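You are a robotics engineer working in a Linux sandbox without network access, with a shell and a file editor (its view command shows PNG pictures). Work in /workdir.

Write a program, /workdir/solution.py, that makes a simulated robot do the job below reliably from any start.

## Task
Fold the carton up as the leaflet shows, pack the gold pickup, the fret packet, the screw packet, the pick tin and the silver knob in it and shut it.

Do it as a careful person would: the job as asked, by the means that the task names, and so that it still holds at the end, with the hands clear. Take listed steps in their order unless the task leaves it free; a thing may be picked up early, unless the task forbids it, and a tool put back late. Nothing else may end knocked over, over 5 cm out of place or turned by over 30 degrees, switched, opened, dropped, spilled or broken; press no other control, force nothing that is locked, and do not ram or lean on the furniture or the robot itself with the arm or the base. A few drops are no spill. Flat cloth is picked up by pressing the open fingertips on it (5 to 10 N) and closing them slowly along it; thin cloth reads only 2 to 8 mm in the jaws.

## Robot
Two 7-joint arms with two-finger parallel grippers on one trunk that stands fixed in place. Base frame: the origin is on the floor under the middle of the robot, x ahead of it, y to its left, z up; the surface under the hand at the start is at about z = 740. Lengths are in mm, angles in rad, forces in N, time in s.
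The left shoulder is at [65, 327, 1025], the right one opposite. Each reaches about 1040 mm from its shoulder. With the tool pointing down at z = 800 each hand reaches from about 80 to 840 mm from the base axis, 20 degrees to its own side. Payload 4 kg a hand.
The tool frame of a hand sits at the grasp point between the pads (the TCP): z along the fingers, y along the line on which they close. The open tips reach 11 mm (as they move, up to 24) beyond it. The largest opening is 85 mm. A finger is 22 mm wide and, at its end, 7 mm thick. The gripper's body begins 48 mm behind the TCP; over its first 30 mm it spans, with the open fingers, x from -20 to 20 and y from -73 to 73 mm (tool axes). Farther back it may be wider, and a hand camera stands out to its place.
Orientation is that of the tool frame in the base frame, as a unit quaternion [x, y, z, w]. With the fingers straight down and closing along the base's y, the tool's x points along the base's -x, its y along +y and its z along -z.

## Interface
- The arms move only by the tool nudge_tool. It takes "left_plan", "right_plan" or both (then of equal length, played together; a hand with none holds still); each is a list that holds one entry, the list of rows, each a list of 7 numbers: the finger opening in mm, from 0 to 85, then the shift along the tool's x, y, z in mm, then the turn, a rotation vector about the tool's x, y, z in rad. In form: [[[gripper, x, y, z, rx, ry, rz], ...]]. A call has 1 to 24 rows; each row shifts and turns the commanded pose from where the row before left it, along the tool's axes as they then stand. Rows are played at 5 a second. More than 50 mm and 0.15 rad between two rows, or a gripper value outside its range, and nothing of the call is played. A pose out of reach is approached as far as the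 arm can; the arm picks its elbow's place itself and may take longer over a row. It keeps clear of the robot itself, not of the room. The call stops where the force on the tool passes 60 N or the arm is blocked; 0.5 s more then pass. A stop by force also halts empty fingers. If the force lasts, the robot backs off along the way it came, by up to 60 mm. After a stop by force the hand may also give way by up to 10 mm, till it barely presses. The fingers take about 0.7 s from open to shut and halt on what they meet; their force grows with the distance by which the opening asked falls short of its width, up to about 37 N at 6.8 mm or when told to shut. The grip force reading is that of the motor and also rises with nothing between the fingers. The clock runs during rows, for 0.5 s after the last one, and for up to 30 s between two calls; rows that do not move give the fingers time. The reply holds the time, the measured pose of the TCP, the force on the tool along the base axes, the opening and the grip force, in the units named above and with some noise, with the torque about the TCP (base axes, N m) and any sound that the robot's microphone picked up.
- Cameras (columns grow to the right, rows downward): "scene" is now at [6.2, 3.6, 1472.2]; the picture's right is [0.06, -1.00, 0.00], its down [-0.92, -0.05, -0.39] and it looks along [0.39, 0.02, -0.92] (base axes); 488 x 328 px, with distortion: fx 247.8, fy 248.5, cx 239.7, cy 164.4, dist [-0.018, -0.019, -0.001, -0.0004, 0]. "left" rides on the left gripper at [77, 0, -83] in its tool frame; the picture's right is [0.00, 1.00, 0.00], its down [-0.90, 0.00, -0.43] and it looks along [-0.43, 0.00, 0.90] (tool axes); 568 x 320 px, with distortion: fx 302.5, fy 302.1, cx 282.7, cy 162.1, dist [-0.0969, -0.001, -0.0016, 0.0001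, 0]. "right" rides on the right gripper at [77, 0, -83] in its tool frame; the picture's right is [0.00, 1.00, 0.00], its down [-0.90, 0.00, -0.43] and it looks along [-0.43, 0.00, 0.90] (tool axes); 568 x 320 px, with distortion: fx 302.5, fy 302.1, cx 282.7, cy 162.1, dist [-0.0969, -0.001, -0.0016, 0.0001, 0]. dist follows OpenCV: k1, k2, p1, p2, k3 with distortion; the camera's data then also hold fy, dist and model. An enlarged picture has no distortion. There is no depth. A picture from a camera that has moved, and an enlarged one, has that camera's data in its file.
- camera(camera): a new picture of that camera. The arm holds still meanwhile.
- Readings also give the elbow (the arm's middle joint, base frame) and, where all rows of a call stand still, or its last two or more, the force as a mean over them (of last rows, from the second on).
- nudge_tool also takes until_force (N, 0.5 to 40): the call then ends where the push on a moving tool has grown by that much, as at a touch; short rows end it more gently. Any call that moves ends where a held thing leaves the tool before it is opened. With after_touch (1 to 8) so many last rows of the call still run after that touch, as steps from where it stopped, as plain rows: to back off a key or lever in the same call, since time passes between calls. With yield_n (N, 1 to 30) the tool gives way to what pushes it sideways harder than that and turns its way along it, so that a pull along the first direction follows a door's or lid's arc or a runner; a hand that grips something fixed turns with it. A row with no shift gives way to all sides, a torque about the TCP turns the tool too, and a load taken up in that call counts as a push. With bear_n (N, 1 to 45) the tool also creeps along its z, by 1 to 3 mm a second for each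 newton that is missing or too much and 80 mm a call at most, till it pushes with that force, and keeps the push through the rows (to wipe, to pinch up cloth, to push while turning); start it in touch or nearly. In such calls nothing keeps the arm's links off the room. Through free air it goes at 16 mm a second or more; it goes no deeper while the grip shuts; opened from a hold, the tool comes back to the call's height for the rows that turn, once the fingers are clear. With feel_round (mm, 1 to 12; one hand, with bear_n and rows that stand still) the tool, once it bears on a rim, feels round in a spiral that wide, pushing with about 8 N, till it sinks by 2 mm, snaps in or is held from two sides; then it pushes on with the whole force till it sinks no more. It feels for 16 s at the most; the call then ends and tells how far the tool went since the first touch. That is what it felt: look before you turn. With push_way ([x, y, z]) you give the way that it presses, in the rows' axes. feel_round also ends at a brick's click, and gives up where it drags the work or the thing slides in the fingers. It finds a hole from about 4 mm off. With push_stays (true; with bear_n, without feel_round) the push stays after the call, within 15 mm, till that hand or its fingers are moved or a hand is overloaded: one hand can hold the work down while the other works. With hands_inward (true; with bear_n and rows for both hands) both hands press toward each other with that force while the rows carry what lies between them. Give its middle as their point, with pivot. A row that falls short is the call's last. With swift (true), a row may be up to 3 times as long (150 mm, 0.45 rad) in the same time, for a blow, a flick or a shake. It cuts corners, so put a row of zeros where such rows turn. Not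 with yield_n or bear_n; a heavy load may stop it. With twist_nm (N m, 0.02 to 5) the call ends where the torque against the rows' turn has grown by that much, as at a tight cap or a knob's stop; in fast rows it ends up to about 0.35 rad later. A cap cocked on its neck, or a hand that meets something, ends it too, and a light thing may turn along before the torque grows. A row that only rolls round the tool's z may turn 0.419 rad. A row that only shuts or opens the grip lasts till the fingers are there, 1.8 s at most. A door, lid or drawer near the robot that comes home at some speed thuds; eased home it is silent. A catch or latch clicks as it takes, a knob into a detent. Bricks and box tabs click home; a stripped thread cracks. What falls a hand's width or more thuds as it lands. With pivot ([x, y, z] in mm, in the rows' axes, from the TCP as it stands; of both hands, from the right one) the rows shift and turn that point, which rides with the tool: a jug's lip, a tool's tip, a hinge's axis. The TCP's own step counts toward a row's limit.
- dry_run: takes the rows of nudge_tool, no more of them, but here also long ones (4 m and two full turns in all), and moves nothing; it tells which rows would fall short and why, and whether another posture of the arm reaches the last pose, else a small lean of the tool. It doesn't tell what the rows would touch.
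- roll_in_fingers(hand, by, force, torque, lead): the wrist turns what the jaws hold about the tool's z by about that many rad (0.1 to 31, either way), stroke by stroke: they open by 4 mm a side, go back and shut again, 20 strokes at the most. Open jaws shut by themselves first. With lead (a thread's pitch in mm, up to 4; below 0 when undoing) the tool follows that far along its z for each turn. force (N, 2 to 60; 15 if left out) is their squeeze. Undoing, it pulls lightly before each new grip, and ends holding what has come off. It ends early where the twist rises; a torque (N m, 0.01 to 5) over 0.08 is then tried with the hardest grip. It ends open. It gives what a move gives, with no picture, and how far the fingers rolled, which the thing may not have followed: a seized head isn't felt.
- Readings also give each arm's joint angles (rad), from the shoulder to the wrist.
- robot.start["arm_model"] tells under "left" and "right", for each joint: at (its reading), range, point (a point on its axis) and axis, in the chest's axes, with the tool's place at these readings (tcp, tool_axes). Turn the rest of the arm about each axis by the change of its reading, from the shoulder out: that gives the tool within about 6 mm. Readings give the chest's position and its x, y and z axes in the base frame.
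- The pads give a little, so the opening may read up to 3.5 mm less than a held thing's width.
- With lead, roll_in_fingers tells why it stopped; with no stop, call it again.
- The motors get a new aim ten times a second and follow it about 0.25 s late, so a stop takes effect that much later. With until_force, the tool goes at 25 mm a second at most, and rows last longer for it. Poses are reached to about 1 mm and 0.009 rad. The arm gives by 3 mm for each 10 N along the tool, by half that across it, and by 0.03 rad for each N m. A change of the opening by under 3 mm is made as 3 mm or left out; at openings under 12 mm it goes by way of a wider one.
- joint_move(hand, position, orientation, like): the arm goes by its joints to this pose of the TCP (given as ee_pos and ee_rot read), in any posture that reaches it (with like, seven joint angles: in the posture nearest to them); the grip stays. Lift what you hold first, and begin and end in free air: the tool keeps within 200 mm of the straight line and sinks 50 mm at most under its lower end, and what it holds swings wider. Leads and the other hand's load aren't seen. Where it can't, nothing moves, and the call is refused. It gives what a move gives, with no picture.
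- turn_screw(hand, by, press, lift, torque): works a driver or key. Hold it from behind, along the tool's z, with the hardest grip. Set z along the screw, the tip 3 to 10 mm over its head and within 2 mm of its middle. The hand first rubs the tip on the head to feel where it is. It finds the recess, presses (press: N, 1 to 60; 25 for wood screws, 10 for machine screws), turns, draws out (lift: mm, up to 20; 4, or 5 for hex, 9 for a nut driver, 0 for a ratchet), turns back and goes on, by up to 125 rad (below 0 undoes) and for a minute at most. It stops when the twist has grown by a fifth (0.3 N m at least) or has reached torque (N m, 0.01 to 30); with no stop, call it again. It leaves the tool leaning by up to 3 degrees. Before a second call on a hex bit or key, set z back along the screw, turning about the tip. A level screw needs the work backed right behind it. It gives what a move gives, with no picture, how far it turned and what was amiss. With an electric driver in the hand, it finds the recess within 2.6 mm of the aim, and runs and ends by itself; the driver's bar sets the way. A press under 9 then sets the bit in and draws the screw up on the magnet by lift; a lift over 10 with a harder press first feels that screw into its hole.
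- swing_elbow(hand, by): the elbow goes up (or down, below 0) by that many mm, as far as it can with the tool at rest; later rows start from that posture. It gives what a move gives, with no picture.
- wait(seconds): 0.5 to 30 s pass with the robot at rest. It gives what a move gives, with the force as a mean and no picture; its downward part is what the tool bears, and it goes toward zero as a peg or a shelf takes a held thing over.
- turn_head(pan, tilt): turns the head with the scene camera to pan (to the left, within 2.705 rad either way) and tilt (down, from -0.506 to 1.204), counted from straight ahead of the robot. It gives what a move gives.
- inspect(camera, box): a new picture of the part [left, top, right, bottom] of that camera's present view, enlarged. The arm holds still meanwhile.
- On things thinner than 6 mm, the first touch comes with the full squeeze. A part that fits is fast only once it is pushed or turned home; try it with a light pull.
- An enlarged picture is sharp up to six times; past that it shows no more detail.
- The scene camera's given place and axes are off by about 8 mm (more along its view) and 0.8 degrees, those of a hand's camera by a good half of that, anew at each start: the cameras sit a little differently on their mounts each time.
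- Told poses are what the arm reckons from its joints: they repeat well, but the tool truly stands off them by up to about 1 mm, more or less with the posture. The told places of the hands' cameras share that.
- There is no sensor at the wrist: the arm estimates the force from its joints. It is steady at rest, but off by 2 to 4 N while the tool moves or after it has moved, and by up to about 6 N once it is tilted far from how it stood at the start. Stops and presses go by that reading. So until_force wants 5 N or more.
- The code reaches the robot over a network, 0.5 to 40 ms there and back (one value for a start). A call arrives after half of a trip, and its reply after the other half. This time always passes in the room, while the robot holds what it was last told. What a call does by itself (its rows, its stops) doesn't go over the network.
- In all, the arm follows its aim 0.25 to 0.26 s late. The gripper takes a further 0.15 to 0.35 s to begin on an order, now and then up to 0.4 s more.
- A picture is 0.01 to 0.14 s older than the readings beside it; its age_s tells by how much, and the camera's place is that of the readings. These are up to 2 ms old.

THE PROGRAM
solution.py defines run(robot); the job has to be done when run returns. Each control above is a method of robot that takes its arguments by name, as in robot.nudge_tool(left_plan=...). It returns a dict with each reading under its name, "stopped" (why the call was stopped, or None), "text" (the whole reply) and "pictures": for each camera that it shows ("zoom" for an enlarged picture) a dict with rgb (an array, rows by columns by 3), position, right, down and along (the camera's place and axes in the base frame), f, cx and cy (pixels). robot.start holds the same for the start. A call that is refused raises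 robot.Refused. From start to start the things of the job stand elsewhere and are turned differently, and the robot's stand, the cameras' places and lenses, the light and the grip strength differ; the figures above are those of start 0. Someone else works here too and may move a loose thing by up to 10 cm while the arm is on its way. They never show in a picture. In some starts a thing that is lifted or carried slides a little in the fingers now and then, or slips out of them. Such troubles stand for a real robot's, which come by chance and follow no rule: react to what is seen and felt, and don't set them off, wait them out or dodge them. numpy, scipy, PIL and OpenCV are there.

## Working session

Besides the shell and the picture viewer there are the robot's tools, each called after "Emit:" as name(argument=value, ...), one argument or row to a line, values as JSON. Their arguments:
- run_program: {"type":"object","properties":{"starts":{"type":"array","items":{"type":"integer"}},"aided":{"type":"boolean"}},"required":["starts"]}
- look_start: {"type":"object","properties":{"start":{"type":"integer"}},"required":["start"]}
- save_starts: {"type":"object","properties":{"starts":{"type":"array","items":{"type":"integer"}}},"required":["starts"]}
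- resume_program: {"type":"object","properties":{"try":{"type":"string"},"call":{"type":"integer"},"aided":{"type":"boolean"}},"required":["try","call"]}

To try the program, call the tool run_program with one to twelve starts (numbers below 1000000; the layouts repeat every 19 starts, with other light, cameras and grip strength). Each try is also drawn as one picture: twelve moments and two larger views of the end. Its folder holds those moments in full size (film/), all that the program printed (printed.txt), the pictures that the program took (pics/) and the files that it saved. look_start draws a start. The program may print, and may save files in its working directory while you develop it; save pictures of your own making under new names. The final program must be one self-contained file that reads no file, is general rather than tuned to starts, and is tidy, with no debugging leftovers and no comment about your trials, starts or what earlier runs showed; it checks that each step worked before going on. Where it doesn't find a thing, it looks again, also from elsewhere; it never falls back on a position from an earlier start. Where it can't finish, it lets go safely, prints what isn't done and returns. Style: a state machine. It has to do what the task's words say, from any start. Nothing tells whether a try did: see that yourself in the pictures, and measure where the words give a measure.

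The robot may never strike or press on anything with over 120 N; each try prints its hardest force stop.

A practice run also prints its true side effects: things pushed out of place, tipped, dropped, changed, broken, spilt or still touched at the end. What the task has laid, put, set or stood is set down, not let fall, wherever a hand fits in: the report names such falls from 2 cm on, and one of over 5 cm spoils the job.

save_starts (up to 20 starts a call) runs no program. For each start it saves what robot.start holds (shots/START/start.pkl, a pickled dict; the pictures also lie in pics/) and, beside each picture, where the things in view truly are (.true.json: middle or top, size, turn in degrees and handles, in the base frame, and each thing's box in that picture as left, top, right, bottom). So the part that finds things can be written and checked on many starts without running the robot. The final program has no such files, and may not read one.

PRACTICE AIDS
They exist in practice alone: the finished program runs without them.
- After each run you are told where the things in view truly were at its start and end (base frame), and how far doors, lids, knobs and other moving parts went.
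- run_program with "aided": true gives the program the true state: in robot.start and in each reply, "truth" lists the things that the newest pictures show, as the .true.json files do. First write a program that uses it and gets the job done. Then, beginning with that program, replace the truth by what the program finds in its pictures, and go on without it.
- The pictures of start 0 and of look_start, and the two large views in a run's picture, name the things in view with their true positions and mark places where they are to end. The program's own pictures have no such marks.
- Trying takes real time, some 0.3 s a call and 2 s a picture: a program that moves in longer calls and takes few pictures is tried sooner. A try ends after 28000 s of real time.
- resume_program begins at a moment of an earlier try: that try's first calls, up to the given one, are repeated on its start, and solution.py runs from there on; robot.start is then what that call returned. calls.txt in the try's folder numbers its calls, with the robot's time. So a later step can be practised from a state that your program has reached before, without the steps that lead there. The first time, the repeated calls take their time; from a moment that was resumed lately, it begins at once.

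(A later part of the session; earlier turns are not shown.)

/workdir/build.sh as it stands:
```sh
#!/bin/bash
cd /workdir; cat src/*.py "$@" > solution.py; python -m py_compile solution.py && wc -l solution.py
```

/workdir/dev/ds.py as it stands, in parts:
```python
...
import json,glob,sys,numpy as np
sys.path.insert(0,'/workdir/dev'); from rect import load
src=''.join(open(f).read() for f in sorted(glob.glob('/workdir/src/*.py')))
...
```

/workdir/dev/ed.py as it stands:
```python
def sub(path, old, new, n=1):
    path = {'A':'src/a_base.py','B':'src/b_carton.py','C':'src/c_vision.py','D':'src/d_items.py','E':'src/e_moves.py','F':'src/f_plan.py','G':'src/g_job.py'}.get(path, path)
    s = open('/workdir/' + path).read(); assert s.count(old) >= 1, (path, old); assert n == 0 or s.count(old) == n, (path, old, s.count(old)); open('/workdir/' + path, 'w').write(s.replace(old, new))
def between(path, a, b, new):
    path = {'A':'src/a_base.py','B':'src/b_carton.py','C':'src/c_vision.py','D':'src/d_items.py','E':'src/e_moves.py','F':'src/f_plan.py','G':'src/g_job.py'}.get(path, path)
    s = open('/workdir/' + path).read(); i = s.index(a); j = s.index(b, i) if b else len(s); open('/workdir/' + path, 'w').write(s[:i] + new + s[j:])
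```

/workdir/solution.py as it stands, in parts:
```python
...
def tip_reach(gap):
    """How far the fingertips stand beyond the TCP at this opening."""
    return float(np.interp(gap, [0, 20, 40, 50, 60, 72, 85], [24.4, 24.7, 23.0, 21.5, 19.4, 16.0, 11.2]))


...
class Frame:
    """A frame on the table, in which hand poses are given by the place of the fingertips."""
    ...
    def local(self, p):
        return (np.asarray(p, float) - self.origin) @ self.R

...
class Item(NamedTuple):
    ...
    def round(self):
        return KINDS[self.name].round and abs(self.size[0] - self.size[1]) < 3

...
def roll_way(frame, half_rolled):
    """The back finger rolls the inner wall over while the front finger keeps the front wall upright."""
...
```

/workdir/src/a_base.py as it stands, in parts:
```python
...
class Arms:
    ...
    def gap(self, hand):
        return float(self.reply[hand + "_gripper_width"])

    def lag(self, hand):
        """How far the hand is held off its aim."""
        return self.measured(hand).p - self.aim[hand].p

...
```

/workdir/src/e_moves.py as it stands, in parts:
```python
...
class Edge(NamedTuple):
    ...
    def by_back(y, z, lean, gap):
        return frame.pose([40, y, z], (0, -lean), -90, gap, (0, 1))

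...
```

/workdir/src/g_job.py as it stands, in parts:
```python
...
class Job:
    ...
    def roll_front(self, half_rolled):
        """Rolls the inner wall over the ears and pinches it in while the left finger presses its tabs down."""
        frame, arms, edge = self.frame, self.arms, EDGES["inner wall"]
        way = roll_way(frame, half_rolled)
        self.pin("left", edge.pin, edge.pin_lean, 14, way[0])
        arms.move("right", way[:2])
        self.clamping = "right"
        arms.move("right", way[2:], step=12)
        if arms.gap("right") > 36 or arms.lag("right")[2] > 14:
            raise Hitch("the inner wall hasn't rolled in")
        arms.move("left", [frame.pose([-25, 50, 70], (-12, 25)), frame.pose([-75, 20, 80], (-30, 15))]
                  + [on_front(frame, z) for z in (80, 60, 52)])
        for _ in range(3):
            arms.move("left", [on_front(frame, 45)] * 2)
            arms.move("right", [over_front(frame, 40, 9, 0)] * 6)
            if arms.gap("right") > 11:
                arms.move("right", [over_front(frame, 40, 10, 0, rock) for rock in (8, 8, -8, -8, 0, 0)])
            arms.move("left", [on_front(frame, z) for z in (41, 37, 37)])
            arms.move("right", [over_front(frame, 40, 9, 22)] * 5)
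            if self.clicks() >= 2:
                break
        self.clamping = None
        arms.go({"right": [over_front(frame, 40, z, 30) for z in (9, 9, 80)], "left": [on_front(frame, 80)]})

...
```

```bash
cd /workdir; cat src/e_moves.py; cat src/b_carton.py
```

```text
# ---------------------------------------------------------------- the hands' ways round the carton

class Edge(NamedTuple):
    """How a flat panel is taken up by its edge, and where the other hand pins the card meanwhile."""
    hand: str
    hinge: tuple
    width: float
    roll: float
    leans: tuple
    pin: tuple
    pin_lean: tuple


EDGES = {"inner wall": Edge("right", (20, -119.5), FRONT_EDGE - 119.5, -90, (20, 20), (-3, 45), (-3, 30)),
         "flap": Edge("left", (-30, FLAP_Y), FLAP, 90, (14, 14), (30, 150), (18, -20)),
         **{h + " side": Edge(h, (s * SIDE_X, 15), SIDE_HEIGHT, 0, (18, 30), (s * 4, -18), (-s * 25, -6))
            for h, s in SIGN.items()},
         **{h + " wing": Edge(h, (s * WING_X, 195), WING, 0, (18, 30), (-s * 5, 165), (-s * 25, -6))
            for h, s in SIGN.items()}}


def pad_at(frame, name, distance, z, lean=6.5, gap=36):
    """The outer finger's pad at this distance beyond a panel's crease."""
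    edge, out = EDGES[name], np.array(PANELS[name].outward)
    return frame.pose([*(edge.hinge + distance * out), z], lean * out, edge.roll, gap, out)


def load_way(frame, name, press):
    """The pad comes down beside the cut edge and presses against it."""
    w = EDGES[name].width
    return [pad_at(frame, name, w + d, z)
            for d, z in ((6, 30), (6, 5), (6, -1.5), (6, -1.5), (1, -1.5), (-2, -1.5), (-press, -1.5), (-press, -1.5))]


def flick_way(frame, name, press):
    """The pad swings the edge up by friction, far enough to leave the crease bent."""
    w = EDGES[name].width
    r = w - press
    return ([pad_at(frame, name, r * cos(a), (r + 4) * sin(a)) for a in (17, 36, 56)]
            + [pad_at(frame, name, r * cos(56), w + 12, 10)])


def under_way(frame, name):
    """The pad goes round the raised edge and in under it."""
    w, lean = EDGES[name].width, EDGES[name].leans[0]
    return [pad_at(frame, name, d, z, lean) for d, z in ((w + 11, w + 12), (w + 11, 4), (w - 10, 4))]


def arc_way(frame, name, angles):
    """The pad follows the panel's outer face through these crease angles."""
    r = EDGES[name].width - 10
    return [pad_at(frame, name, r * cos(a) + MID * sin(a), MID + r * sin(a) - MID * cos(a),
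                   np.interp(a, [40, 100], EDGES[name].leans)) for a in angles]


def ear_way(frame, sx, sy, angles):
    """Shut fingers swing an ear of a standing side inward."""
    way = []
    for a in angles:
        along, normal = np.array([-sx * sin(a), sy * cos(a)]), np.array([sx * cos(a), sy * sin(a)])
        tip = [sx * SIDE_X, sy * EAR_Y] + 44 * along + normal * (MID + abs(normal) @ [12, TIP_HALF_WIDTH])
        way.append(frame.pose([*tip, 12], (0, sy * np.interp(a, [0, 90], [0, 10]))))
    return way


def face_point(angles, name, y):
    """A point on the middle line of a panel's outer face, and that face's normal."""
    point, beyond = fold(angles, name, np.array([[0, y, 0], [0, y, -1.0]]))
    return point, beyond - point


def inner_wall_point(wall, top, r):
    return face_point({"front wall": wall, "wall top": top, "inner wall": top}, "inner wall", -LID_Y - WALL_TOP - r)


def front_way(frame):
    """The front finger's pad stands the front wall up by the inner wall."""
    return [frame.pose(inner_wall_point(wall, top, 32)[0] + [20, 0, 0], (0, -lean), -90, 40, (0, -1))
            for wall, top, lean in ((10, 5, 20), (20, 10, 20), (30, 14, 20), (42, 19, 20), (54, 23, 22), (66, 28, 26),
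                                    (78, 33, 30), (88, 38, 30), (88, 45, 30))]


def roll_way(frame, half_rolled):
    """The back finger rolls the inner wall over while the front finger keeps the front wall upright."""
    def by_back(y, z, lean, gap):
        return frame.pose([40, y, z], (0, -lean), -90, gap, (0, 1))

    def by_front(wall, off=0.0):
        point, normal = face_point({"front wall": wall}, "front wall", -BASE_Y - 24)
        return frame.pose(point + off * normal + [40, 0, 0], (0, -32), -90, 62, (0, -1))

    way = []
    for wall, top, lean, r in ((46, 18, 25, 34), (58, 23, 25, 35), (70, 28, 25, 36), (80, 32, 25, 36), (90, 37, 25, 36),
                               (90, 45, 22, 36), (90, 52, 18, 35), (90, 60, 12, 32), (90, 68, 6, 28)):
        point, normal = inner_wall_point(wall, top, r)
        _, y, z = point + normal * TIP_THICKNESS * max(0, -normal @ [0, cos(lean), sin(lean)])
        way += [by_back(y, z, lean, min(50, (y + 71) / cos(lean)) if top > 35 else 50)] * 2
    if half_rolled:
        way = [by_front(45, 14).shifted(frame.vector(0, -22, 90)), by_front(45, 14).shifted(frame.vector(0, -22, 35)),
               by_front(45, 14)] + [by_front(wall) for wall in (45, 60, 75, 88)] + way[12:]
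    else:
        way = [by_back(-145, 115, 15, 50), by_back(-145, 64, 20, 50)] + way
    return way + [by_back(-48.5, z, 0, 22) for z in (20, 20, 9, 9)]


def over_front(frame, x, z, gap, rock=0.0):
    """The jaws astride the doubled front wall."""
    return frame.pose([x, -BASE_Y + WALL_TOP / 2, z], (rock, 0), -90, gap)


def on_front(frame, z):
    """Shut fingers on the wall top's left end, leaning away from the other hand."""
    return frame.poke(np.array([-75, -BASE_Y + WALL_TOP / 2, z]), [0, 0, 1], (-35, 0))


def with_back_wall(frame, pose, angle):
    """A pose over the flat lid, carried along as the back wall rises."""
    hinge, R = frame.point([0, BASE_Y, MID]), frame.R @ turn(angle, 0, 0) @ frame.R.T
    return Pose(hinge + R @ (pose.p - hinge), R @ pose.R, pose.gap)


def behind_lid(frame, x, angles, lean, roll):
    """Shut fingers behind the lid's far end as lid and back wall swing up as one."""
    way = []
    for a in angles:
        y, z = [BASE_Y, MID] + 174 * np.array([cos(a), sin(a)]) - 20 * np.array([sin(lean), cos(lean)])
        way.append(frame.poke(np.array([x, y, max(z, 3)]), [0, cos(lean), -sin(lean)], (0, lean), roll))
    return way


def on_lid(frame, x, back, lid, lean, roll):
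    """Shut fingers on the lid's outer face."""
    point, normal = face_point({"back wall": back, "lid": lid}, "lid", LID_Y + 106)
    return frame.poke(point + [x, 0, 0], normal, (0, lean), roll)


def on_flap(frame, lid, flap, off=0.0, shift=0.0):
    """The rear edge of the shut fingertips on the flap's outer face."""
    point, normal = face_point({"back wall": 90, "lid": lid, "flap": flap}, "flap", FLAP_Y + 27)
    return rear_edge(frame, *(point + off * normal + [0, shift, 0])[1:])


def rear_edge(frame, y, z):
    return frame.pose([0, y - TIP_HALF_WIDTH * cos(10), z - TIP_HALF_WIDTH * sin(10)], (0, -10))


def astride_lid(frame, lid, back=0.0):
    """One fingertip backs the back wall while the other holds the lid down."""
    rear = np.array([0, BASE_Y + MID + back, 35.0])
    point, normal = face_point({"back wall": 90, "lid": lid}, "lid", LID_Y)
    lean = 90 - lid + np.degrees(np.arcsin((point - rear) @ normal / 70))
    return frame.pose(rear, (0, lean), 90, 70, (0, 1))


# ---------------------------------------------------------------- the carton

CARD = 2.8
MID = CARD / 2
SIDE_X, SIDE_HEIGHT, EAR_Y = 101.5, 47.8, 65.8
BASE_Y, WALL, WALL_TOP, FRONT_EDGE = 69.1, 47.0, 6.9, 167.3
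LID, FLAP, WING_X, WING = 128.2, 39.2, 97.2, 39.1
LID_Y, FLAP_Y = BASE_Y + WALL, BASE_Y + WALL + LID


class Panel(NamedTuple):
    parent: str
    hinge: tuple
    outward: tuple
    outline: np.ndarray


def band(half_near, near, half_far, far):
    return np.array([(-half_near, near), (half_near, near), (half_far, far), (-half_far, far)])


def blank_panels():
    """The panels of the flat blank, each after the one that it hangs on."""
    inner = LID_Y + WALL_TOP
    panels = {
        "base": Panel("", (0, 0), (1, 0), band(SIDE_X, -BASE_Y, SIDE_X, BASE_Y)),
        "front wall": Panel("base", (0, -BASE_Y), (0, -1), band(103, -BASE_Y, 103, -LID_Y)),
        "wall top": Panel("front wall", (0, -LID_Y), (0, -1), band(100, -LID_Y, 100, -inner)),
        "inner wall": Panel("wall top", (0, -inner), (0, -1), band(99.5, -inner, 96.5, -FRONT_EDGE)),
        "back wall": Panel("base", (0, BASE_Y), (0, 1), band(SIDE_X, BASE_Y, SIDE_X, LID_Y)),
        "lid": Panel("back wall", (0, LID_Y), (0, 1), band(WING_X, LID_Y, WING_X, FLAP_Y)),
        "flap": Panel("lid", (0, FLAP_Y), (0, 1), band(93, FLAP_Y, 81, FLAP_Y + FLAP))}
    side = [(SIDE_X, -EAR_Y), (SIDE_X + SIDE_HEIGHT, -EAR_Y), (SIDE_X + SIDE_HEIGHT, EAR_Y), (SIDE_X, EAR_Y)]
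    front_ear = [(104.5, -EAR_Y), (147, -EAR_Y), (147, -104), (138, -125), (104.5, -125)]
    back_ear = [(104.5, EAR_Y), (147, EAR_Y), (147, 100), (137.5, 120), (104.5, 120)]
    wing = [(WING_X, 122.3), (105, 124), (112, 129), (121, 138), (129, 151), (WING_X + WING, 165),
            (WING_X + WING, 222.5), (WING_X, 238)]
    for hand, s in SIGN.items():
        mirror = np.array([s, 1])
        panels[hand + " side"] = Panel("base", (s * SIDE_X, 0), (s, 0), mirror * side)
        panels[hand + " front ear"] = Panel(hand + " side", (0, -EAR_Y), (0, -1), mirror * front_ear)
        panels[hand + " back ear"] = Panel(hand + " side", (0, EAR_Y), (0, 1), mirror * back_ear)
        panels[hand + " wing"] = Panel("lid", (s * WING_X, 0), (s, 0), mirror * wing)
    return panels


PANELS = blank_panels()


def fold(angles, name, points):
    """Where points of a flat panel come to lie at these crease angles."""
    while name != "base":
        panel = PANELS[name]
        hinge, (x, y), a = np.array([*panel.hinge, MID]), panel.outward, angles.get(name, 0.0)
        points, name = (points - hinge) @ turn(y * a, -x * a, 0).T + hinge, panel.parent
    return points


def prism(outline, *levels):
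    return np.vstack([np.c_[outline, np.full(len(outline), z)] for z in levels])


def slabs(angles):
    """The corners of each panel."""
    return [fold(angles, name, prism(panel.outline, 0, CARD)) for name, panel in PANELS.items()]


def rim(outline, spacing):
    """Points along a polygon's sides, short of its corners, and the sides' directions."""
    points, ways = [], []
    for a, b in zip(outline, np.roll(outline, -1, 0)):
        count = int(np.linalg.norm(b - a) / spacing)
        points += [a + (b - a) * (i + 1) / (count + 1) for i in range(count)]
        ways += [unit(b - a)] * count
    return np.array(points), np.array(ways)


def spread_over(outline, spacing):
    """Points all over a convex polygon."""
    grid = np.mgrid[tuple(slice(a, b, spacing) for a, b in zip(outline.min(0), outline.max(0)))].reshape(2, -1).T
    return np.vstack([rim(outline, spacing)[0], grid[spatial.Delaunay(outline).find_simplex(grid) >= 0]])
```

```bash
cd /workdir; cat src/a_base.py; cat dev/aid.py; cat dev/res.py; cat tmp/x.py
```

```text
"""Folds a mailer carton, packs five guitar parts in it and shuts it.

Lengths are in mm and angles in degrees. The carton's frame has its origin in the middle of the
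base, X to the right and Y toward the lid. A crease angle is 0 where the card lies flat.
"""
import re
from typing import NamedTuple

import cv2
import numpy as np
from scipy import ndimage, optimize, sparse, spatial
from scipy.spatial.transform import Rotation

TABLE = 740.0
HANDS = ("left", "right")
OTHER = {"left": "right", "right": "left"}
SIGN = {"left": -1, "right": 1}
SHOULDER = {"left": np.array([65.0, 327.0, 1025.0]), "right": np.array([65.0, -327.0, 1025.0])}
WRIST, LEAST_STRETCH, MOST_STRETCH = 309.0, 265.0, 715.0
TRUNK, UPPER_ARM = 210.0, 190.0  # how far a wrist keeps from the robot's axis and from the other shoulder
POSTURE = [-0.3, 0.5, -0.8, 1.5, 0.35, 1.3, 2.55]
DOWN = np.array([[0.0, -1, 0], [-1, 0, 0], [0, 0, -1]])
TIP_HALF_WIDTH, TIP_THICKNESS = 11.0, 5.3


class Hitch(Exception):
    """A step went wrong and may be tried again."""


# ---------------------------------------------------------------- geometry

def sin(a):
    return np.sin(np.radians(a))


def cos(a):
    return np.cos(np.radians(a))


def unit(v):
    return np.asarray(v, float) / np.linalg.norm(v)


def wrap(a, low=-180.0, period=360.0):
    return (a - low) % period + low


def turn(*vector):
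    """The matrix of a rotation vector."""
    return cv2.Rodrigues(np.radians(np.array(vector, float)))[0]


def tip_reach(gap):
    """How far the fingertips stand beyond the TCP at this opening."""
    return float(np.interp(gap, [0, 20, 40, 50, 60, 72, 85], [24.4, 24.7, 23.0, 21.5, 19.4, 16.0, 11.2]))


class Pose(NamedTuple):
    """A hand's TCP, axes and opening."""
    p: np.ndarray
    R: np.ndarray
    gap: float

    def shifted(self, v):
        return self._replace(p=self.p + v)

    def raised(self, dz):
        return self.shifted([0, 0, dz])

    def above(self, height):
        return self.raised(max(0.0, TABLE + height - self.p[2]))

    def drawn(self, d):
        return self.shifted(-d * self.R[:, 2])

    def opened(self, gap):
        return self._replace(gap=gap)

    def stretch(self, hand):
        """The distance from the shoulder to the wrist."""
        return float(np.linalg.norm(self.drawn(WRIST).p - SHOULDER[hand]))

    def reined(self, hand):
        """The pose, drawn toward the shoulder on its level until it is within reach."""
        if self.stretch(hand) <= MOST_STRETCH:
            return self
        return self.shifted(5 * unit([*(SHOULDER[hand] - self.drawn(WRIST).p)[:2], 0])).reined(hand)

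    def eased(self, hand):
        """The pose, leant about the fingertips by the little that keeps the elbow off its stops."""
        stretch = self.stretch(hand)
        wanted = np.clip(stretch, LEAST_STRETCH - 6, MOST_STRETCH + 10)
        if wanted == stretch:
            return self
        tip, length = self.drawn(-tip_reach(self.gap)).p, WRIST + tip_reach(self.gap)
        span = np.linalg.norm(SHOULDER[hand] - tip)
        now, then = np.arccos(np.clip((length ** 2 + span ** 2 - np.square([stretch, wanted])) / (2 * length * span), -1, 1))
        R = turn(*np.clip(np.degrees(now - then), -14, 14) * unit(np.cross(SHOULDER[hand] - tip, self.R[:, 2])))
        return Pose(tip + R @ (self.p - tip), R @ self.R, self.gap)


class Frame:
    """A frame on the table, in which hand poses are given by the place of the fingertips."""

    def __init__(self, x, y, yaw=-90.0):
        self.place = np.array([x, y, yaw], float)
        self.origin, self.R = np.array([x, y, TABLE]), turn(0, 0, yaw)

    def point(self, v):
        return np.asarray(v, float) @ self.R.T + self.origin

    def vector(self, *v):
        return self.R @ v

    def local(self, p):
        return (np.asarray(p, float) - self.origin) @ self.R

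    @staticmethod
    def axes(lean, roll):
        return turn(-lean[1], lean[0], 0) @ turn(0, 0, roll) @ DOWN

    def pose(self, tip, lean=(0, 0), roll=0, gap=0.0, pad=None):
        """The wrist leans toward X and Y by lean. With pad, tip is the pad of the finger on that side."""
        R = self.axes(lean, roll)
        side = 0 if pad is None else np.sign(R[:2, 1] @ pad) * gap / 2
        return Pose(self.point(tip - R @ [0, side, tip_reach(gap)]), self.R @ R, gap)

    def poke(self, point, normal, lean=(0, 0), roll=0):
        """Shut fingers that just touch a face at this point."""
        n = unit(normal)
        across = abs(n @ self.axes(lean, roll))
        return self.pose(point + n * (TIP_HALF_WIDTH * across[0] + TIP_THICKNESS * across[1]), lean, roll)


# ---------------------------------------------------------------- arms

class Arms:
    """Moves the hands through poses given in the base frame."""

    # Turns are spread about the middle of each wrist's range, so that they never cross its ends.
    MIDDLE = {h: turn(0, 0, -90 - 110 * SIGN[h]) @ DOWN for h in HANDS}

    def __init__(self, robot):
        self.robot, self.reply, self.heard = robot, robot.start, ""
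        self.aim = {h: self.measured(h) for h in HANDS}

    def measured(self, hand):
        R = Rotation.from_quat(self.reply[hand + "_ee_rot"]).as_matrix()
        return Pose(np.array(self.reply[hand + "_ee_pos"], float), R, float(np.clip(self.gap(hand), 0, 85)))

    def gap(self, hand):
        return float(self.reply[hand + "_gripper_width"])

    def lag(self, hand):
        """How far the hand is held off its aim."""
        return self.measured(hand).p - self.aim[hand].p

    def twisted(self, hand):
        """Whether shoulder or wrist has swung over into its other posture, in which the arm has less room."""
        joints = self.reply[hand + "_joint angles"]
        return joints[1] < -0.3 or joints[5] < 0

    def sync(self, *hands):
        for h in hands:
            self.aim[h] = self.measured(h).opened(self.aim[h].gap)

    def trim(self, *hands):
        """Rows are relative, so their errors add up. In free air the readings tell where the aim has got to."""
        for h in hands:
            aim, seen = self.aim[h], self.measured(h)
            twist = Rotation.from_matrix(seen.R @ aim.R.T).as_rotvec(True)
            self.aim[h] = Pose(aim.p + 0.8 * (seen.p - aim.p), turn(*(0.25 * twist)) @ aim.R, aim.gap)

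    def call(self, name, **arguments):
        reply = getattr(self.robot, name)(**arguments)
        if "left_ee_pos" in reply:
            self.reply = reply
        self.heard += "".join(re.findall(r"heard:.*", reply["text"]))
        return reply

    def wait(self, seconds):
        self.call("wait", seconds=seconds)

    def jump(self, hand, pose):
        """Goes to a pose in free air and in the working posture."""
        try:
            self.call("joint_move", hand=hand, position=pose.p.tolist(), like=POSTURE,
                      orientation=Rotation.from_matrix(pose.R).as_quat().tolist())
            self.aim[hand] = pose.opened(self.aim[hand].gap)
        except self.robot.Refused:
            pass
        self.fly({hand: [pose]})

    def fly(self, ways, **options):
        """A move that ends in free air."""
        self.go(ways, **options)
        self.trim(*ways)

    def move(self, hand, way, **options):
        return self.go({hand: way}, **options)

    def go(self, ways, step=45.0, carrying=False, **options):
        """Plays a list of poses for each hand that moves; the shorter list rests at its end.

        Tells whether a touch that was asked for ended the move.
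        """
        rows = self.spread(ways, step)
        for _ in range(len(rows) // 24 + 7):
            count = len(rows) % 24 or 24
            plans = {h + "_plan": [self.relative([self.aim[h]] + [row[h] for row in rows[:count]])] for h in rows[0]}
            reply = self.call("nudge_tool", **plans, **options)
            stopped = reply["stopped"]
            short = re.search(r"(left|right) hand out of reach.*", reply["text"])
            number = re.search(r"row (\d+)", stopped or (short[0] if short else ""))
            count = min(count, max(1, int(number[1]))) if number else count
            self.aim.update(rows[count - 1])
            wanted, rows = dict(self.aim), rows[count:]
            self.sync(*(HANDS if stopped else [short[1]] if short else []))
            if stopped and "as was asked" in stopped:
                return True
            if stopped and (carrying or "left the tool" not in stopped):
                raise Hitch(stopped.split(";")[0])
            if stopped or (short and (rows or np.linalg.norm(wanted[short[1]].p - self.aim[short[1]].p) > 8)):
                rows = self.spread({h: [row.get(h, wanted[h]) for row in rows] or [wanted[h]] for h in HANDS}, step)
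            if not rows:
                return False
        raise Hitch("a pose is out of reach")

    def spread(self, ways, step):
        """Cuts the ways into rows that are short enough for the robot."""
        rows, last = [], dict(self.aim)
        for i in range(max(map(len, ways.values()))):
            goal = {h: way[min(i, len(way) - 1)].eased(h) for h, way in ways.items()}
            ends = {h: Rotation.from_matrix(self.MIDDLE[h].T @ np.array([last[h].R, goal[h].R])).as_rotvec(True)
                    for h in ways}
            length = max(max(np.linalg.norm(goal[h].p - last[h].p) / step, np.linalg.norm(b - a) / 8.2)
                         for h, (a, b) in ends.items())
            for u in np.linspace(0, 1, int(length) + 2)[1:]:
                rows.append({h: Pose(last[h].p + u * (goal[h].p - last[h].p),
                                     self.MIDDLE[h] @ turn(*(a + u * (b - a))), goal[h].gap)
                             for h, (a, b) in ends.items()})
            last = goal
        return rows

    @staticmethod
    def relative(poses):
        return [[float(b.gap), *(a.R.T @ (b.p - a.p)).tolist(), *Rotation.from_matrix(a.R.T @ b.R).as_rotvec().tolist()]
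                for a, b in zip(poses, poses[1:])]



# ======== development aid (never part of the final program)
import pickle as _pickle, json as _json, time as _time, traceback as _tb
np.set_printoptions(precision=1, suppress=True, linewidth=200)
_T0 = _time.time(); _T = {}; _seen = {}; _LOG = open("log.txt", "w"); _REC = open("rec.jsonl", "w"); _N = [0]; _ST = open("states.pkl", "wb"); _JOB = []
def _log(*a): print(*a, file=_LOG, flush=True)
def _nm(n): return n.replace("carton ", "").replace("lid wing", "wing").replace("lid flap", "flap")
def _ab(n): return "".join(w[0] for w in n.split()).upper()
def _ang(): return " ".join(f"{_ab(_nm(n))}={t['now']:.0f}" for n, t in sorted(_seen.items()) if abs(t.get("now", 0)) > 1.5)
_call = Arms.call
def _c(self, name, **kw):
    if _time.time() - _T0 > 2400 or _N[0] > 1200: raise StopIteration
    r = _call(self, name, **kw); _N[0] += 1
    if r.get("truth") and r.get("pictures"):
        _seen.clear()
        for t in r["truth"]:
            if t["name"] in KINDS and t["name"] in _T and np.linalg.norm(np.subtract(t["centre"], _T[t["name"]]["centre"])) > 3: _log("   moved", t["name"], _T[t["name"]]["centre"], "->", t["centre"], "tilt", t["tilt"])
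            _T[t["name"]] = t; _seen[t["name"]] = t
    if r.get("pictures"):
        j = _JOB[0]; cam = j.eyes.cameras[kw["camera"]]
        print(_json.dumps(dict(n=_N[0], call=name, kw=kw, state=_JOB[1:], truth=r.get("truth"), mount=cam.mount.tolist(), green=None if cam.green is None else cam.green.tolist(),
              place=j.frame.place.tolist() if j.frame else None, angles={k: float(v) for k, v in j.angles.items()}, springy=sorted(j.springy))), file=_REC, flush=True)
    where = lambda: " < ".join(f"{f.name}:{f.lineno}" for f in _tb.extract_stack()[::-1] if f.name not in ("_c", "<lambda>", "go", "move", "w", "run", "<module>") and "solution" in f.filename)[:60]
    if r.get("stopped"): _log("   STOP", _N[0], where(), r["stopped"][:110])
    for l in r.get("text", "").splitlines():
        if any(w in l.lower() for w in ("heard", "short by")): _log("   >", _N[0], where(), l[:200])
    if name == "nudge_tool":
        for h in HANDS:
            q = np.degrees(r[h + "_joint angles"])
            if ((abs(q) > [168, 120, 168, 143, 168, 113, 170]).any() or q[3] < 10) and r[h + '_ee_pos'][2] < 1050: _log("   joints", _N[0], where(), h, q.round())
        F = {h: np.linalg.norm(r[h + "_ft_force"]) for h in HANDS}
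        if max(F.values()) > 36: _log("   force", _N[0], where(), {h: round(f) for h, f in F.items()})
    return r
Arms.call = _c
def _wrap(n):
    f = getattr(Job, n)
    def w(self):
        _JOB[:] = [self, n]; _log(f"== {n} call {_N[0]} t={self.arms.reply['t']:.0f}")
        _pickle.dump((_N[0], n, dict(place=self.frame.place if self.frame else None, goal=self.goal, angles=self.angles, springy=self.springy, packed={k: tuple(v) for k, v in self.packed.items()},
                     cams={k: (c.mount, c.green) for k, c in self.eyes.cameras.items()}, gaps={h: p.gap for h, p in self.arms.aim.items()})), _ST); _ST.flush()
        if n in STOP_AT: raise StopIteration
        try: return f(self)
        except Hitch as h: _log("   HITCH", h); raise
    w.__name__ = n; setattr(Job, n, w)
for _n in "survey place_blank fold_sides fold_ears raise_front lock_front place_box crease_lid raise_lid pack check_packing shut".split(): _wrap(_n)
_fit = fit_outline
def fit_outline(pictures, place, angles, *a, **k):
    p, share = _fit(pictures, place, angles, *a, **k); c = _T.get("carton")
    _log(f"   fit {p} share {share:.2f}", "" if not c else f"err {np.array([*(p[:2] - c['centre'][:2]), wrap(p[2] - c['yaw'])])} tilt {c['tilt']} | {_ang()}")
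    return p, share
_best = best_shape
def _true(name):
    S = {_nm(n): t for n, t in _seen.items()}
    if "now" in S.get(name, {}): return S[name]["now"]
    c = _T["carton"]; F = Frame(*c["centre"][:2], c["yaw"])
    for child, parent, s in (("wall top", "front wall", -1), ("inner wall", "front wall", -1), ("lid", "back wall", 1)):
        if name == parent and child in S:
            _, y, z = F.local(S[child]["pivot"]); a = np.degrees(np.arctan2(z - 1.4, s * y - BASE_Y))
            return a - (7 if child == "inner wall" and a > 20 else 0)
def best_shape(picture, frame, angles, shapes):
    v = _best(picture, frame, angles, shapes); t = {n: _true(n) if "carton" in _T else None for n in v}
    _log("      " + " ".join(f"{_ab(n)} {v[n]}/{t[n] if t[n] is None else round(t[n])}" for n in v), "BAD" if any(t[n] is not None and abs(v[n] - t[n]) > (7 if n not in FRONT[1:] + ["flap"] else 25) for n in v) else "")
    return v
_find = find_items
def find_items(picture, *a, **k):
    found = _find(picture, *a, **k)
    _log("   items", " | ".join(f"{n.split()[0]} {f.match:.2f} " + (str(f.place[:2] - _T[n]["centre"][:2]) if n in _T else str(f.place)) + ("TIPPED" if f.size != KINDS[n].size else "") for n, f in found.items()))
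    return found
_pick = Job.pick
def _p(self, g): _log("   pick", g.item.name, g.item.place, f"yaw {g.yaw:.0f}", g.lean, g.width, g.gap); return _pick(self, g)
Job.pick = _p
_route = Route.__init__
def _r(self, *a): _route(self, *a); _log("   route", self.goal, len(self.way), f"unfit {self.unfitness(self.goal):.1f} risk {self.risk(self.way).max():.0f}", self.in_the_way())
Route.__init__ = _r
def _peek(arms, tag, box=None):
    if not _T: return
    j = _JOB[0]
    if box is None: arms.call("camera", camera="scene")
    else: j.eyes.view(j.frame.point(np.array(box[:3]) + box[3] * np.array([[1, 1, 0], [-1, -1, 0], [1, -1, 0], [-1, 1, 0]])))
    L = lambda h: f"{h[0]}: F{j.frame.R.T @ arms.reply[h + '_ft_force']} lag{j.frame.R.T @ arms.lag(h)} g{arms.gap(h):.0f}"
    _log("   peek", _N[0], tag, _ang(), _T["carton"]["centre"], _T["carton"]["yaw"], *(L(h) for h in HANDS if arms.aim[h].p[2] < TABLE + 120))
RESUME = None
def _restore(robot):
    n, name, s = RESUME; _N[0] = n
    if "left_ee_pos" not in robot.start: robot.start = robot.wait(seconds=0.5); _N[0] += 1
    j = Job(robot); _JOB[:] = [j, name]; j.frame = Frame(*s["place"]); j.goal = s["goal"]; j.angles = s["angles"]; j.springy = set(s["springy"]); j.packed = {k: Item(*v) for k, v in s["packed"].items()}
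    for k, (m, g) in s["cams"].items(): j.eyes.cameras[k].mount = np.array(m); j.eyes.cameras[k].green = None if g is None else np.array(g, np.float32)
    for h, g in s["gaps"].items(): j.arms.aim[h] = j.arms.aim[h].opened(g)
    j.eyes.whole = j.eyes.shoot("scene")
    return j, getattr(j, name)
STOP_AT = ()
def _main(j, state): j.run(state)
_run = run
def run(robot):
    t0 = _time.time()
    try: _main(*_restore(robot)) if RESUME else _run(robot)
    except StopIteration: pass
    j = _JOB[0]
    globals()["_T0"] = _time.time(); _N[0] = min(_N[0], 1190)
    _peek(j.arms, "end"); print(f"{_time.time() - t0:.0f}s", _ang(), {k: v for k, v in j.tries.items() if v and not k.startswith(("pack", "plac"))})
def _peek_all(box=None):
    go = Arms.go; k = [0]
    def g2(self, *a, **kw):
        r = go(self, *a, **kw); k[0] += 1; _peek(self, f"go{k[0]}", box); return r
    Arms.go = g2
_trim = Arms.trim
def _t(self, *hands):
    for h in hands:
        if np.linalg.norm(self.lag(h)) > 2.5: _log("   trim", _N[0], h, self.lag(h))
    _trim(self, *hands)
Arms.trim = _t
_dp = drag_points
def drag_points(table, goal):
    r = _dp(table, goal); _log("   drag", goal - table.frame.place, *r.values()); return r
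_park = Job.park
def _pk(self, far=False):
    _park(self, far); _log("   post", _N[0], *(np.degrees(self.arms.reply[h + "_joint angles"]).round().astype(int) for h in HANDS), "far" if far else "")
Job.park = _pk
_tw = Arms.twisted
def _tw2(self, h):
    r = _tw(self, h)
    if r: _log("   TWISTED", _N[0], h, np.degrees(self.reply[h + "_joint angles"]).round())
    return r
Arms.twisted = _tw2
_pin = Job.pin
def _pn(self, hand, *a):
    _pin(self, hand, *a); _log("   pin", _N[0], hand, a[0], np.array(self.arms.reply[hand + "_ft_force"]), np.degrees(self.arms.reply[hand + "_joint angles"]).round().astype(int), np.array(self.arms.reply[hand + "_elbow"]).round())
Job.pin = _pn
_mv = Arms.move
def _mv2(self, hand, way, **k):
    r = _mv(self, hand, way, **k)
    if k.get("step") == 12 and len(way) > 15: _log("   rolled", _N[0], self.gap("right"), self.lag("right"))
    return r
Arms.move = _mv2
"""res.py <run dir> <call> [extra dev files] -> solution.py resuming at that state"""
import sys,pickle,json,os,subprocess,numpy as np
d,n=sys.argv[1],int(sys.argv[2]); S=None
if os.path.exists(d+'/states.pkl'):
    f=open(d+'/states.pkl','rb')
    while True:
        try: r=pickle.load(f)
        except EOFError: break
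        if r[0]==n: S=r
else:
    R=[json.loads(l) for l in open(d+'/rec.jsonl')]; cams={}
    for r in R:
        if r['n']<=n+3: cams[r['kw']['camera']]=(r['mount'],r['green'])
    cams['right']=(next((r['mount'] for r in R if r['kw']['camera']=='right' and any(r['mount'])),[0]*6),cams['right'][1])
    r=[r for r in R if r['n']<=n][-1]; name=[l.split()[1] for l in open(d+'/log.txt') if f' call {n} ' in l][-1]
    S=(n,name,dict(place=r['place'],goal=None,angles=r['angles'],springy=r['springy'],packed={},cams=cams,gaps={}))
np.set_printoptions(precision=6)
open('/workdir/tmp/resume.py','w').write('from numpy import array, float32\nRESUME = '+repr(S)+'\n')
subprocess.run(['/workdir/build.sh','dev/aid.py','tmp/resume.py',*sys.argv[3:]]); print(S[1],{k:round(v) for k,v in S[2]['angles'].items()})
def _ang(): return " ".join(f"{_ab(_nm(n))}={t['now']:.0f}" for n, t in sorted(_seen.items()) if abs(t.get("now", 0)) > 1.5 and "back" not in n)
def _main(j, state):
    j.look("front wall")
    frame, arms, edge = j.frame, j.arms, EDGES["inner wall"]
    way = roll_way(frame, False)
    j.pin("left", edge.pin, edge.pin_lean, 14, way[0])
    arms.move("right", way[:2])
    B = (-40, -70, 30, 70)
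    arms.move("right", way[2:10], step=12); _peek(arms, "a", B)
    for k in range(10, 20, 2):
        arms.move("right", way[k:k+2], step=12); _peek(arms, k, B)
    for y, z in ((-52, 38), (-50, 30), (-48.5, 20), (-48.5, 14), (-48.5, 9)):
        arms.move("right", [frame.pose([40, y, z], (0, 0), -90, 22, (0, 1))] * 2, step=12); _peek(arms, z, B)
```

```bash
cd /workdir; ./build.sh; python - <<'E'
from solution import *
np.set_printoptions(precision=1,suppress=True)
F=Frame(0,0,0)
for p in roll_way(F,False)[::2]:
    tip=F.local(p.p+p.R[:,2]*tip_reach(p.gap)); 
    a=tip+p.R[:,1]*p.gap/2; b=tip-p.R[:,1]*p.gap/2
    print(a,b,round(p.gap,1))
E
./lg 065 | tail -20; ./lg 064_start125 | grep -n -A25 "== lock_front" | head -60
```

```text
1753 solution.py
[  40. -145.  115.] [  40.  -193.3  102.1] 50
[  40.  -115.9   74.2] [  40.  -161.2   53. ] 50
[ 40.  -92.   83.4] [  40.  -137.3   62.2] 50
[ 40.  -66.3  83.9] [  40.  -111.6   62.7] 50
[ 40.  -47.   77.2] [ 40.  -92.3  56.1] 50
[ 40.  -30.7  65.2] [ 40.  -71.   46.4] 44.4
[ 40.  -28.2  54.7] [ 40.  -71.   37.4] 46.1
[ 40.  -29.4  45.5] [ 40. -71.  32.] 43.8
[ 40.  -34.7  37.1] [ 40.  -71.   29.3] 37.1
[ 40.  -42.2  31.8] [ 40.  -71.   28.8] 28.9
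[ 40.  -48.5  20. ] [ 40.  -70.5  20. ] 22
[ 40.  -48.5   9. ] [ 40.  -70.5   9. ] 22
   post 99 [-63  43 -79 100  43  75 154] [ 32  26  -3  89   2  64 145] 
   fit [498.2 212.7 -90.5] share 0.98 err [-0.8 -3.3  0.5] tilt 0 | FW=51 IW=7 LFE=78 LS=78 RFE=78 RS=78 WT=24
      FW 51/51 WT 27/24 IW 6/7 
   pin 101 left (-3, 45) [-7.5  1.8 27.8] [ -9  78 -58  52  41  98 147] [ 463.  405. 1118.]
   peek 104 a FW=89 IW=10 LS=78 RFE=94 RS=78 WT=33 [499.0, 216.0, 741.0] -91.0 l: F[-1.7 -6.9 27.7] lag[-1.1 -0.  12.8] g0 r: F[-2.  -2.6  0.9] lag[ 0.1 -0.4  0.1] g50
   peek 106 10 FW=92 IW=22 LS=79 RFE=98 RS=79 WT=37 [499.0, 216.0, 741.0] -91.0 l: F[-1.7 -6.5 27.3] lag[-1.1  0.1 12.8] g0 r: F[ 1.  -2.4  6. ] lag[-0.1 -0.5  3.5] g46
   peek 108 12 FW=92 IW=34 LS=81 RFE=98 RS=81 WT=44 [499.0, 216.0, 741.0] -91.0 l: F[-1.7 -6.3 27.3] lag[-1.1  0.1 12.8] g0 r: F[ 0.  -2.1  6.1] lag[-0.2  0.6  3.6] g45
   peek 110 14 FW=91 IW=47 LS=82 RFE=98 RS=82 WT=45 [499.0, 216.0, 741.0] -91.0 l: F[-1.6 -6.6 27.4] lag[-1.1  0.1 12.8] g0 r: F[0.2 0.  6.1] lag[-0.2  1.4  4.9] g46
   peek 112 16 FW=91 IW=64 LS=83 RFE=95 RS=83 WT=44 [499.0, 216.0, 741.0] -91.0 l: F[-1.7 -6.3 27.5] lag[-1.1  0.1 12.8] g0 r: F[ 0.6 -0.4  6.8] lag[-0.5  1.5  5.4] g38
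   peek 114 18 FW=90 IW=82 LS=84 RFE=92 RS=84 WT=43 [499.0, 216.0, 741.0] -91.0 l: F[-1.6 -6.3 27.6] lag[-1.1  0.2 12.8] g0 r: F[1.1 1.  6.1] lag[-0.7  1.8  4.8] g30
   peek 116 38 FW=88 IW=94 LS=85 RFE=89 RS=85 WT=41 [499.0, 216.0, 741.0] -91.0 l: F[-1.5 -6.5 27.5] lag[-0.9  0.4 12.6] g0 r: F[-3.   2.8 -1.2] lag[-0.   2.5  0.3] g22
   peek 118 30 FW=89 IW=97 LS=85 RFE=91 RS=85 WT=42 [499.0, 216.0, 741.0] -91.0 l: F[-1.7 -6.2 27.2] lag[-0.9  0.4 12.6] g0 r: F[ 2.  -1.7  9.9] lag[0.2 1.  6.8] g21
   STOP 119 _mv2:1885 < _main:1904 stopped in row 2 (right hand): the held thing left the tool; 
   peek 121 20 FW=89 IW=107 LS=86 RFE=90 RS=86 WT=46 [500.0, 216.0, 741.0] -91.0 l: F[-2.6 -6.4 28. ] lag[-1.   1.2 12.5] g0 r: F[-1.6  0.4  6.3] lag[-1.9  0.7  6.1] g21
   peek 123 14 FW=89 IW=112 LS=87 RFE=90 RS=87 WT=46 [500.0, 216.0, 741.0] -91.0 l: F[-3.2 -6.9 27.7] lag[-1.2  1.2 12.5] g0 r: F[ 0.  -0.8  6.6] lag[-2.3  0.8  5.7] g21
   peek 125 9 FW=90 IW=115 LS=87 RFE=90 RS=87 WT=46 [500.0, 216.0, 741.0] -91.0 l: F[-3.2 -6.9 27.8] lag[-1.1  1.3 12.5] g0 r: F[-2.2 -0.2  3.4] lag[-1.9  0.8  5.3] g20
   peek 126 end FW=90 IW=115 LS=87 RFE=90 RS=87 WT=46 [500.0, 216.0, 741.0] -91.0 l: F[-3.2 -6.9 27.8] lag[-1.1  1.3 12.5] g0 r: F[-2.2 -0.2  3.4] lag[-1.9  0.8  5.3] g20
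98:== lock_front call 98 t=229
99-   post 98 [-63  47 -84 100  47  79 150] [ 12  31 -34  88  19  67 130] 
100-   fit [454.4 218.1 -77. ] share 0.86 err [-0.6 -0.9 -0. ] tilt 0 | IW=7 LBE=96 LFE=77 LS=74 RBE=95 RFE=77 RS=76
101-      FW 51/48 WT 27/None IW 6/7 
102-   pin 100 left (-3, 45) [-5.3  4.1 28.1] [-21  75 -61  71  39  86 132] [ 435.  481. 1141.]
103-   STOP 103 _mv2:1885 < roll_front:1584 < lock_front:1612 stopped in row 24 (right hand): the force on the tool passed its limit at 60 N (the readings are from after th
104-   HITCH stopped in row 24 (right hand): the force on the tool passed its limit at 60 N (the readings are from after the stop)
105:== lock_front call 106 t=251
106-   trim 107 right [ 1.1 -0.8 -4.8]
107-   post 107 [-63  45 -82 100  46  77 152] [ 18  29 -23  89  12  64 136] 
108-   fit [457.9 219.8 -76.8] share 0.84 err [-1.1 -1.2  0.2] tilt 0 | IW=34 LBE=96 LFE=83 LS=84 RBE=95 RFE=83 RS=84
109-      FW 51/48 WT 55/None IW 10/34 
110-   pin 109 left (-3, 45) [-5.2  4.8 29.6] [-20  75 -60  69  37  87 133] [ 437.  477. 1142.]
111-   rolled 112 24.1 [ 1.5  2.  12.8]
112-   STOP 114 _mv2:1885 < roll_front:1590 < lock_front:1612 stopped in row 2 (right hand): the held thing left the tool; 
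113-   force 117 _mv2:1885 < roll_front:1594 < lock_front:1612 {'left': 37, 'right': 3}
114-   > 118 _mv2:1885 < roll_front:1595 < lock_front:1612 heard: click, click
115:== lock_front call 119 t=280
116-   post 120 [-63  46 -83 100  47  79 151] [ 22  28 -18  89   9  64 138] 
117-   fit [456.5 219.3 -76.9] share 0.85 err [-0.5 -0.7  0.1] tilt 0 | LBE=96 LFE=90 LS=89 RBE=95 RFE=90 RS=89 WT=89
118-      FW 90/89 WT 80/89 IW 100/None 
119-== place_box call 121 t=283
120-   post 122 [-105   28 -111  107   27   85  139] [-19  -5   7 108   1  77 176] far
121-   fit [456.7 219.9 -77. ] share 0.95 err [-0.3 -0.1 -0. ] tilt 0 | LFE=90 LS=89
122-   items silver 1.03 [-1.4 -0. ] | pick 1.00 [-0.1 -0.2] | screw 1.00 [ 1.2 -0.1] | gold 0.96 [ 1.1 -0.4] | fret 0.90 [ 1.7 -0.8]
123-   route [386.7 219.9 -89. ] 13 unfit 1.0 risk 30 []
124-== place_box call 131 t=299
125-   post 132 [-105   29 -111  107   27   85  139] [ 31 -10  50 109   8  78 167] far
126-   fit [386.6 230.8 -80.8] share 0.94 err [-0.4 -0.2  0.2] tilt 0 | LFE=90 LS=89
127-   items silver 1.04 [-1.5 -0.2] | screw 1.00 [ 1.2 -0.6] | pick 1.00 [-0.6 -0.2] | gold 0.97 [0.8 0. ] | fret 0.89 [ 1.9 -1.1]
128-   route [386.7 219.9 -89. ] 4 unfit 1.0 risk 4 []
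129-== place_box call 141 t=315
130-   post 142 [-105   29 -111  107   27   85  139] [ 47 -16  58 110  14  79 157] far
131-   fit [387.1 219.7 -88.8] share 1.00 err [-0.9 -0.3  0.2] tilt 0 | LFE=90 LS=89
132-   items silver 1.05 [-1.4  0.2] | screw 1.00 [ 1.2 -0.6] | pick 1.00 [ 1.4 -0.7] | gold 0.96 [ 1.2 -0.3] | fret 0.90 [ 2. -1.]
133-   route [386.7 219.9 -89. ] 1 unfit 1.0 risk 4 []
134-== crease_lid call 147 t=320
135-   post 148 [-74  43 -90 110  45  76 151] [ 68  23  42 100 -17  63 159] 
136-   fit [387.2 219.8 -88.8] share 1.00 err [-0.8 -0.2  0.2] tilt 0 | IW=94 LBE=96 LFE=90 LS=89 RBE=95 RFE=90 RS=89 WT=86
137-      LBE 96/96 
138-      RBE 92/95 
139-   pin 150 right (5, 165) [-1.3 -5.2 16.8] [ 38  61  -6  67 -19  33 155] [ 352. -109. 1232.]
140-== crease_lid call 156 t=352
```

```bash
cd /workdir; python - <<'E'
import sys; sys.path.insert(0,'/workdir/dev')
from ed import *
sub('E','''    return way + [by_back(-48.5, z, 0, 22) for z in (20, 20, 9, 9)]''','''    # The inner wall is given time to yield at each depth, or else the jaws would jam on it.
    return way + [by_back(y, z, 0, 22) for y, z in ((-52, 38), (-50, 30), (-48.5, 20), (-48.5, 14), (-48.5, 9)) for _ in range(4)]''')
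sub('G','''if arms.gap("right") > 36 or arms.lag("right")[2] > 14:''','''if arms.gap("right") > 36:''')
E
cat > tmp/x.py <<'E'
STOP_AT=("place_box",)
E
python dev/res.py runs/064_start167 98 tmp/x.py; ls runs | tail -12
```

```text
1893 solution.py
lock_front {'left side': 84, 'right side': 82, 'left back ear': 94, 'right back ear': 94, 'left front ear': 76, 'right front ear': 80, 'front wall': 51, 'wall top': 27, 'inner wall': 6}
062_start123
063_start123
064_start125
064_start129
064_start144
064_start152
064_start154
064_start157
064_start161
064_start163
064_start167
065_start167
```

Emit:
resume_program(
  try="064_start167",
  call=98,
  aided=true,
)

```text
start 167: the program ran to its end; ended at 263 s after 16 calls; force stops 0; side effects: none; picture: runs/066_start167/film.png
truly, at the start (base frame, mm): carton middle [513.0, 245.0, 742.0], turned -61.0 degrees; gold pickup middle [465.0, -81.0, 751.0], turned 35.0 degrees; carton inside top [514.0, 246.0, 743.0], turned -61.0 degrees; fret packet middle [347.0, -82.0, 749.0], turned -91.0 degrees; screw packet middle [339.0, 6.0, 750.0], turned -176.0 degrees; pick tin middle [406.0, -3.0, 748.0], turned 93.0 degrees; silver knob middle [459.0, -200.0, 750.0], turned -52.0 degrees; carton front wall middle [432.0, 200.0, 742.0], turned to -0.0 degrees (shut 90.0, open 0.0); carton wall top middle [408.0, 187.0, 742.0], turned to 0.0 degrees (shut 90.0, open 0.0); carton back wall middle [593.0, 291.0, 741.0], turned to 0.0 degrees (shut 90.0, open 0.0); carton left side middle [451.0, 355.0, 742.0], turned to -0.0 degrees (shut 90.0, open 0.0); carton inner wall middle [385.0, 174.0, 741.0], turned to 0.0 degrees (shut 90.0, open 0.0); carton right side middle [574.0, 136.0, 742.0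], turned to 0.0 degrees (shut 90.0, open 0.0); carton left front ear middle [368.0, 308.0, 742.0], turned to -0.0 degrees (shut 90.0, open 0.0); carton right front ear middle [491.0, 90.0, 742.0], turned to -0.0 degrees (shut 90.0, open 0.0); thumbwheel post middle [490.0, -344.0, 760.0], turned -90.0 degrees
truly, at the end (base frame, mm): carton middle [498.0, 216.0, 742.0], turned -91.0 degrees; gold pickup middle [465.0, -81.0, 751.0], turned 35.0 degrees; carton inside top [499.0, 216.0, 743.0], turned -91.0 degrees; fret packet middle [347.0, -82.0, 749.0], turned -91.0 degrees; screw packet middle [339.0, 6.0, 750.0], turned -176.0 degrees; pick tin middle [406.0, -3.0, 748.0], turned 93.0 degrees; silver knob middle [459.0, -200.0, 750.0], turned -52.0 degrees; carton left side middle [500.0, 318.0, 765.0], turned to 89.0 degrees (shut 90.0, open 0.0); carton left front ear middle [434.0, 290.0, 766.0], turned to 89.6 degrees (shut 90.0, open 0.0); carton right side middle [495.0, 114.0, 765.0], turned to 89.0 degrees (shut 90.0, open 0.0); carton left back ear middle [563.0, 290.0, 766.0], turned to 94.5 degrees (shut 90.0, open 0.0); carton wall top middle [432.0, 218.0, 789.0], turned to 84.5 degrees (shut 90.0, open 0.0); carton right front ear middle [430.0, 145.0, 766.0], turned to 89.6 degrees (shut 90.0, open 0.0); carton inner wall middle [435.0, 217.0, 766.0], turned to 94.6 degrees (shut 90.0, open 0.0); carton front wall middle [428.0, 218.0, 765.0], turned to 89.4 degrees (shut 90.0, open 0.0); carton right back ear middle [559.0, 139.0, 766.0], turned to 95.3 degrees (shut 90.0, open 0.0)
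truly, parts that move: carton front wall turns from 90 (shut) to 0 (open) degrees: -0 at the start, -0 to 91.2 on the way, 89.4 at the end; carton wall top turns from 90 (shut) to 0 (open) degrees: 0 at the start, 0 to 84.5 on the way, 84.5 at the end; carton back wall turns from 90 (shut) to 0 (open) degrees: 0 at the start, 0 to 0.2 on the way, 0.2 at the end; carton left side turns from 90 (shut) to 0 (open) degrees: -0 at the start, -0 to 89 on the way, 89 at the end; carton inner wall turns from 90 (shut) to 0 (open) degrees: 0 at the start, 0 to 117.5 on the way, 94.6 at the end; carton right side turns from 90 (shut) to 0 (open) degrees: 0 at the start, 0 to 89 on the way, 89 at the end; carton left front ear turns from 90 (shut) to 0 (open) degrees: -0 at the start, -0 to 90.8 on the way, 89.6 at the end; carton right front ear turns from 90 (shut) to 0 (open) degrees: -0 at the start, -0 to 96.9 on the way, 89.6 at the end
82s FW=89 IW=95 LBE=94 LFE=90 LS=89 RBE=95 RFE=90 RS=89 WT=84 {}
```

```bash
cd /workdir; ./lg 066 | tail -12; ./build.sh; rm -rf bak/src3; cp -r src bak/src3; cp solution.py bak/sol067.py
```

```text
   fit [498.1 212.8 -90.6] share 0.98 err [-0.9 -3.2  0.4] tilt 0 | FW=51 IW=7 LBE=94 LFE=78 LS=78 RBE=95 RFE=78 RS=78 WT=24
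      FW 51/51 WT 27/24 IW 6/7 
   pin 101 left (-3, 45) [-6.8  1.8 27.2] [ -9  78 -57  52  40  98 148] [ 464.  404. 1118.]
   STOP 104 _mv2:1886 < roll_front:1585 < lock_front:1613 < _main:1847 stopped in row 15 (right hand): the held thing left the tool; 
   rolled 105 20.7 [0.6 1.7 5. ]
   > 110 _mv2:1886 < roll_front:1596 < lock_front:1613 < _main:1847 heard: click, click
== lock_front call 111 t=258
   post 112 [-63  44 -81 100  45  76 153] [ 27  27 -10  89   5  64 142] 
   fit [497.6 214.7 -91.2] share 1.00 err [-0.4 -1.3 -0.2] tilt 0 | FW=89 IW=95 LBE=94 LFE=90 LS=89 RBE=95 RFE=90 RS=89 WT=84
      FW 90/89 WT 80/84 IW 100/95 
== place_box call 113 t=262
   peek 114 end FW=89 IW=95 LBE=94 LFE=90 LS=89 RBE=95 RFE=90 RS=89 WT=84 [498.0, 216.0, 742.0] -91.0
1754 solution.py
```

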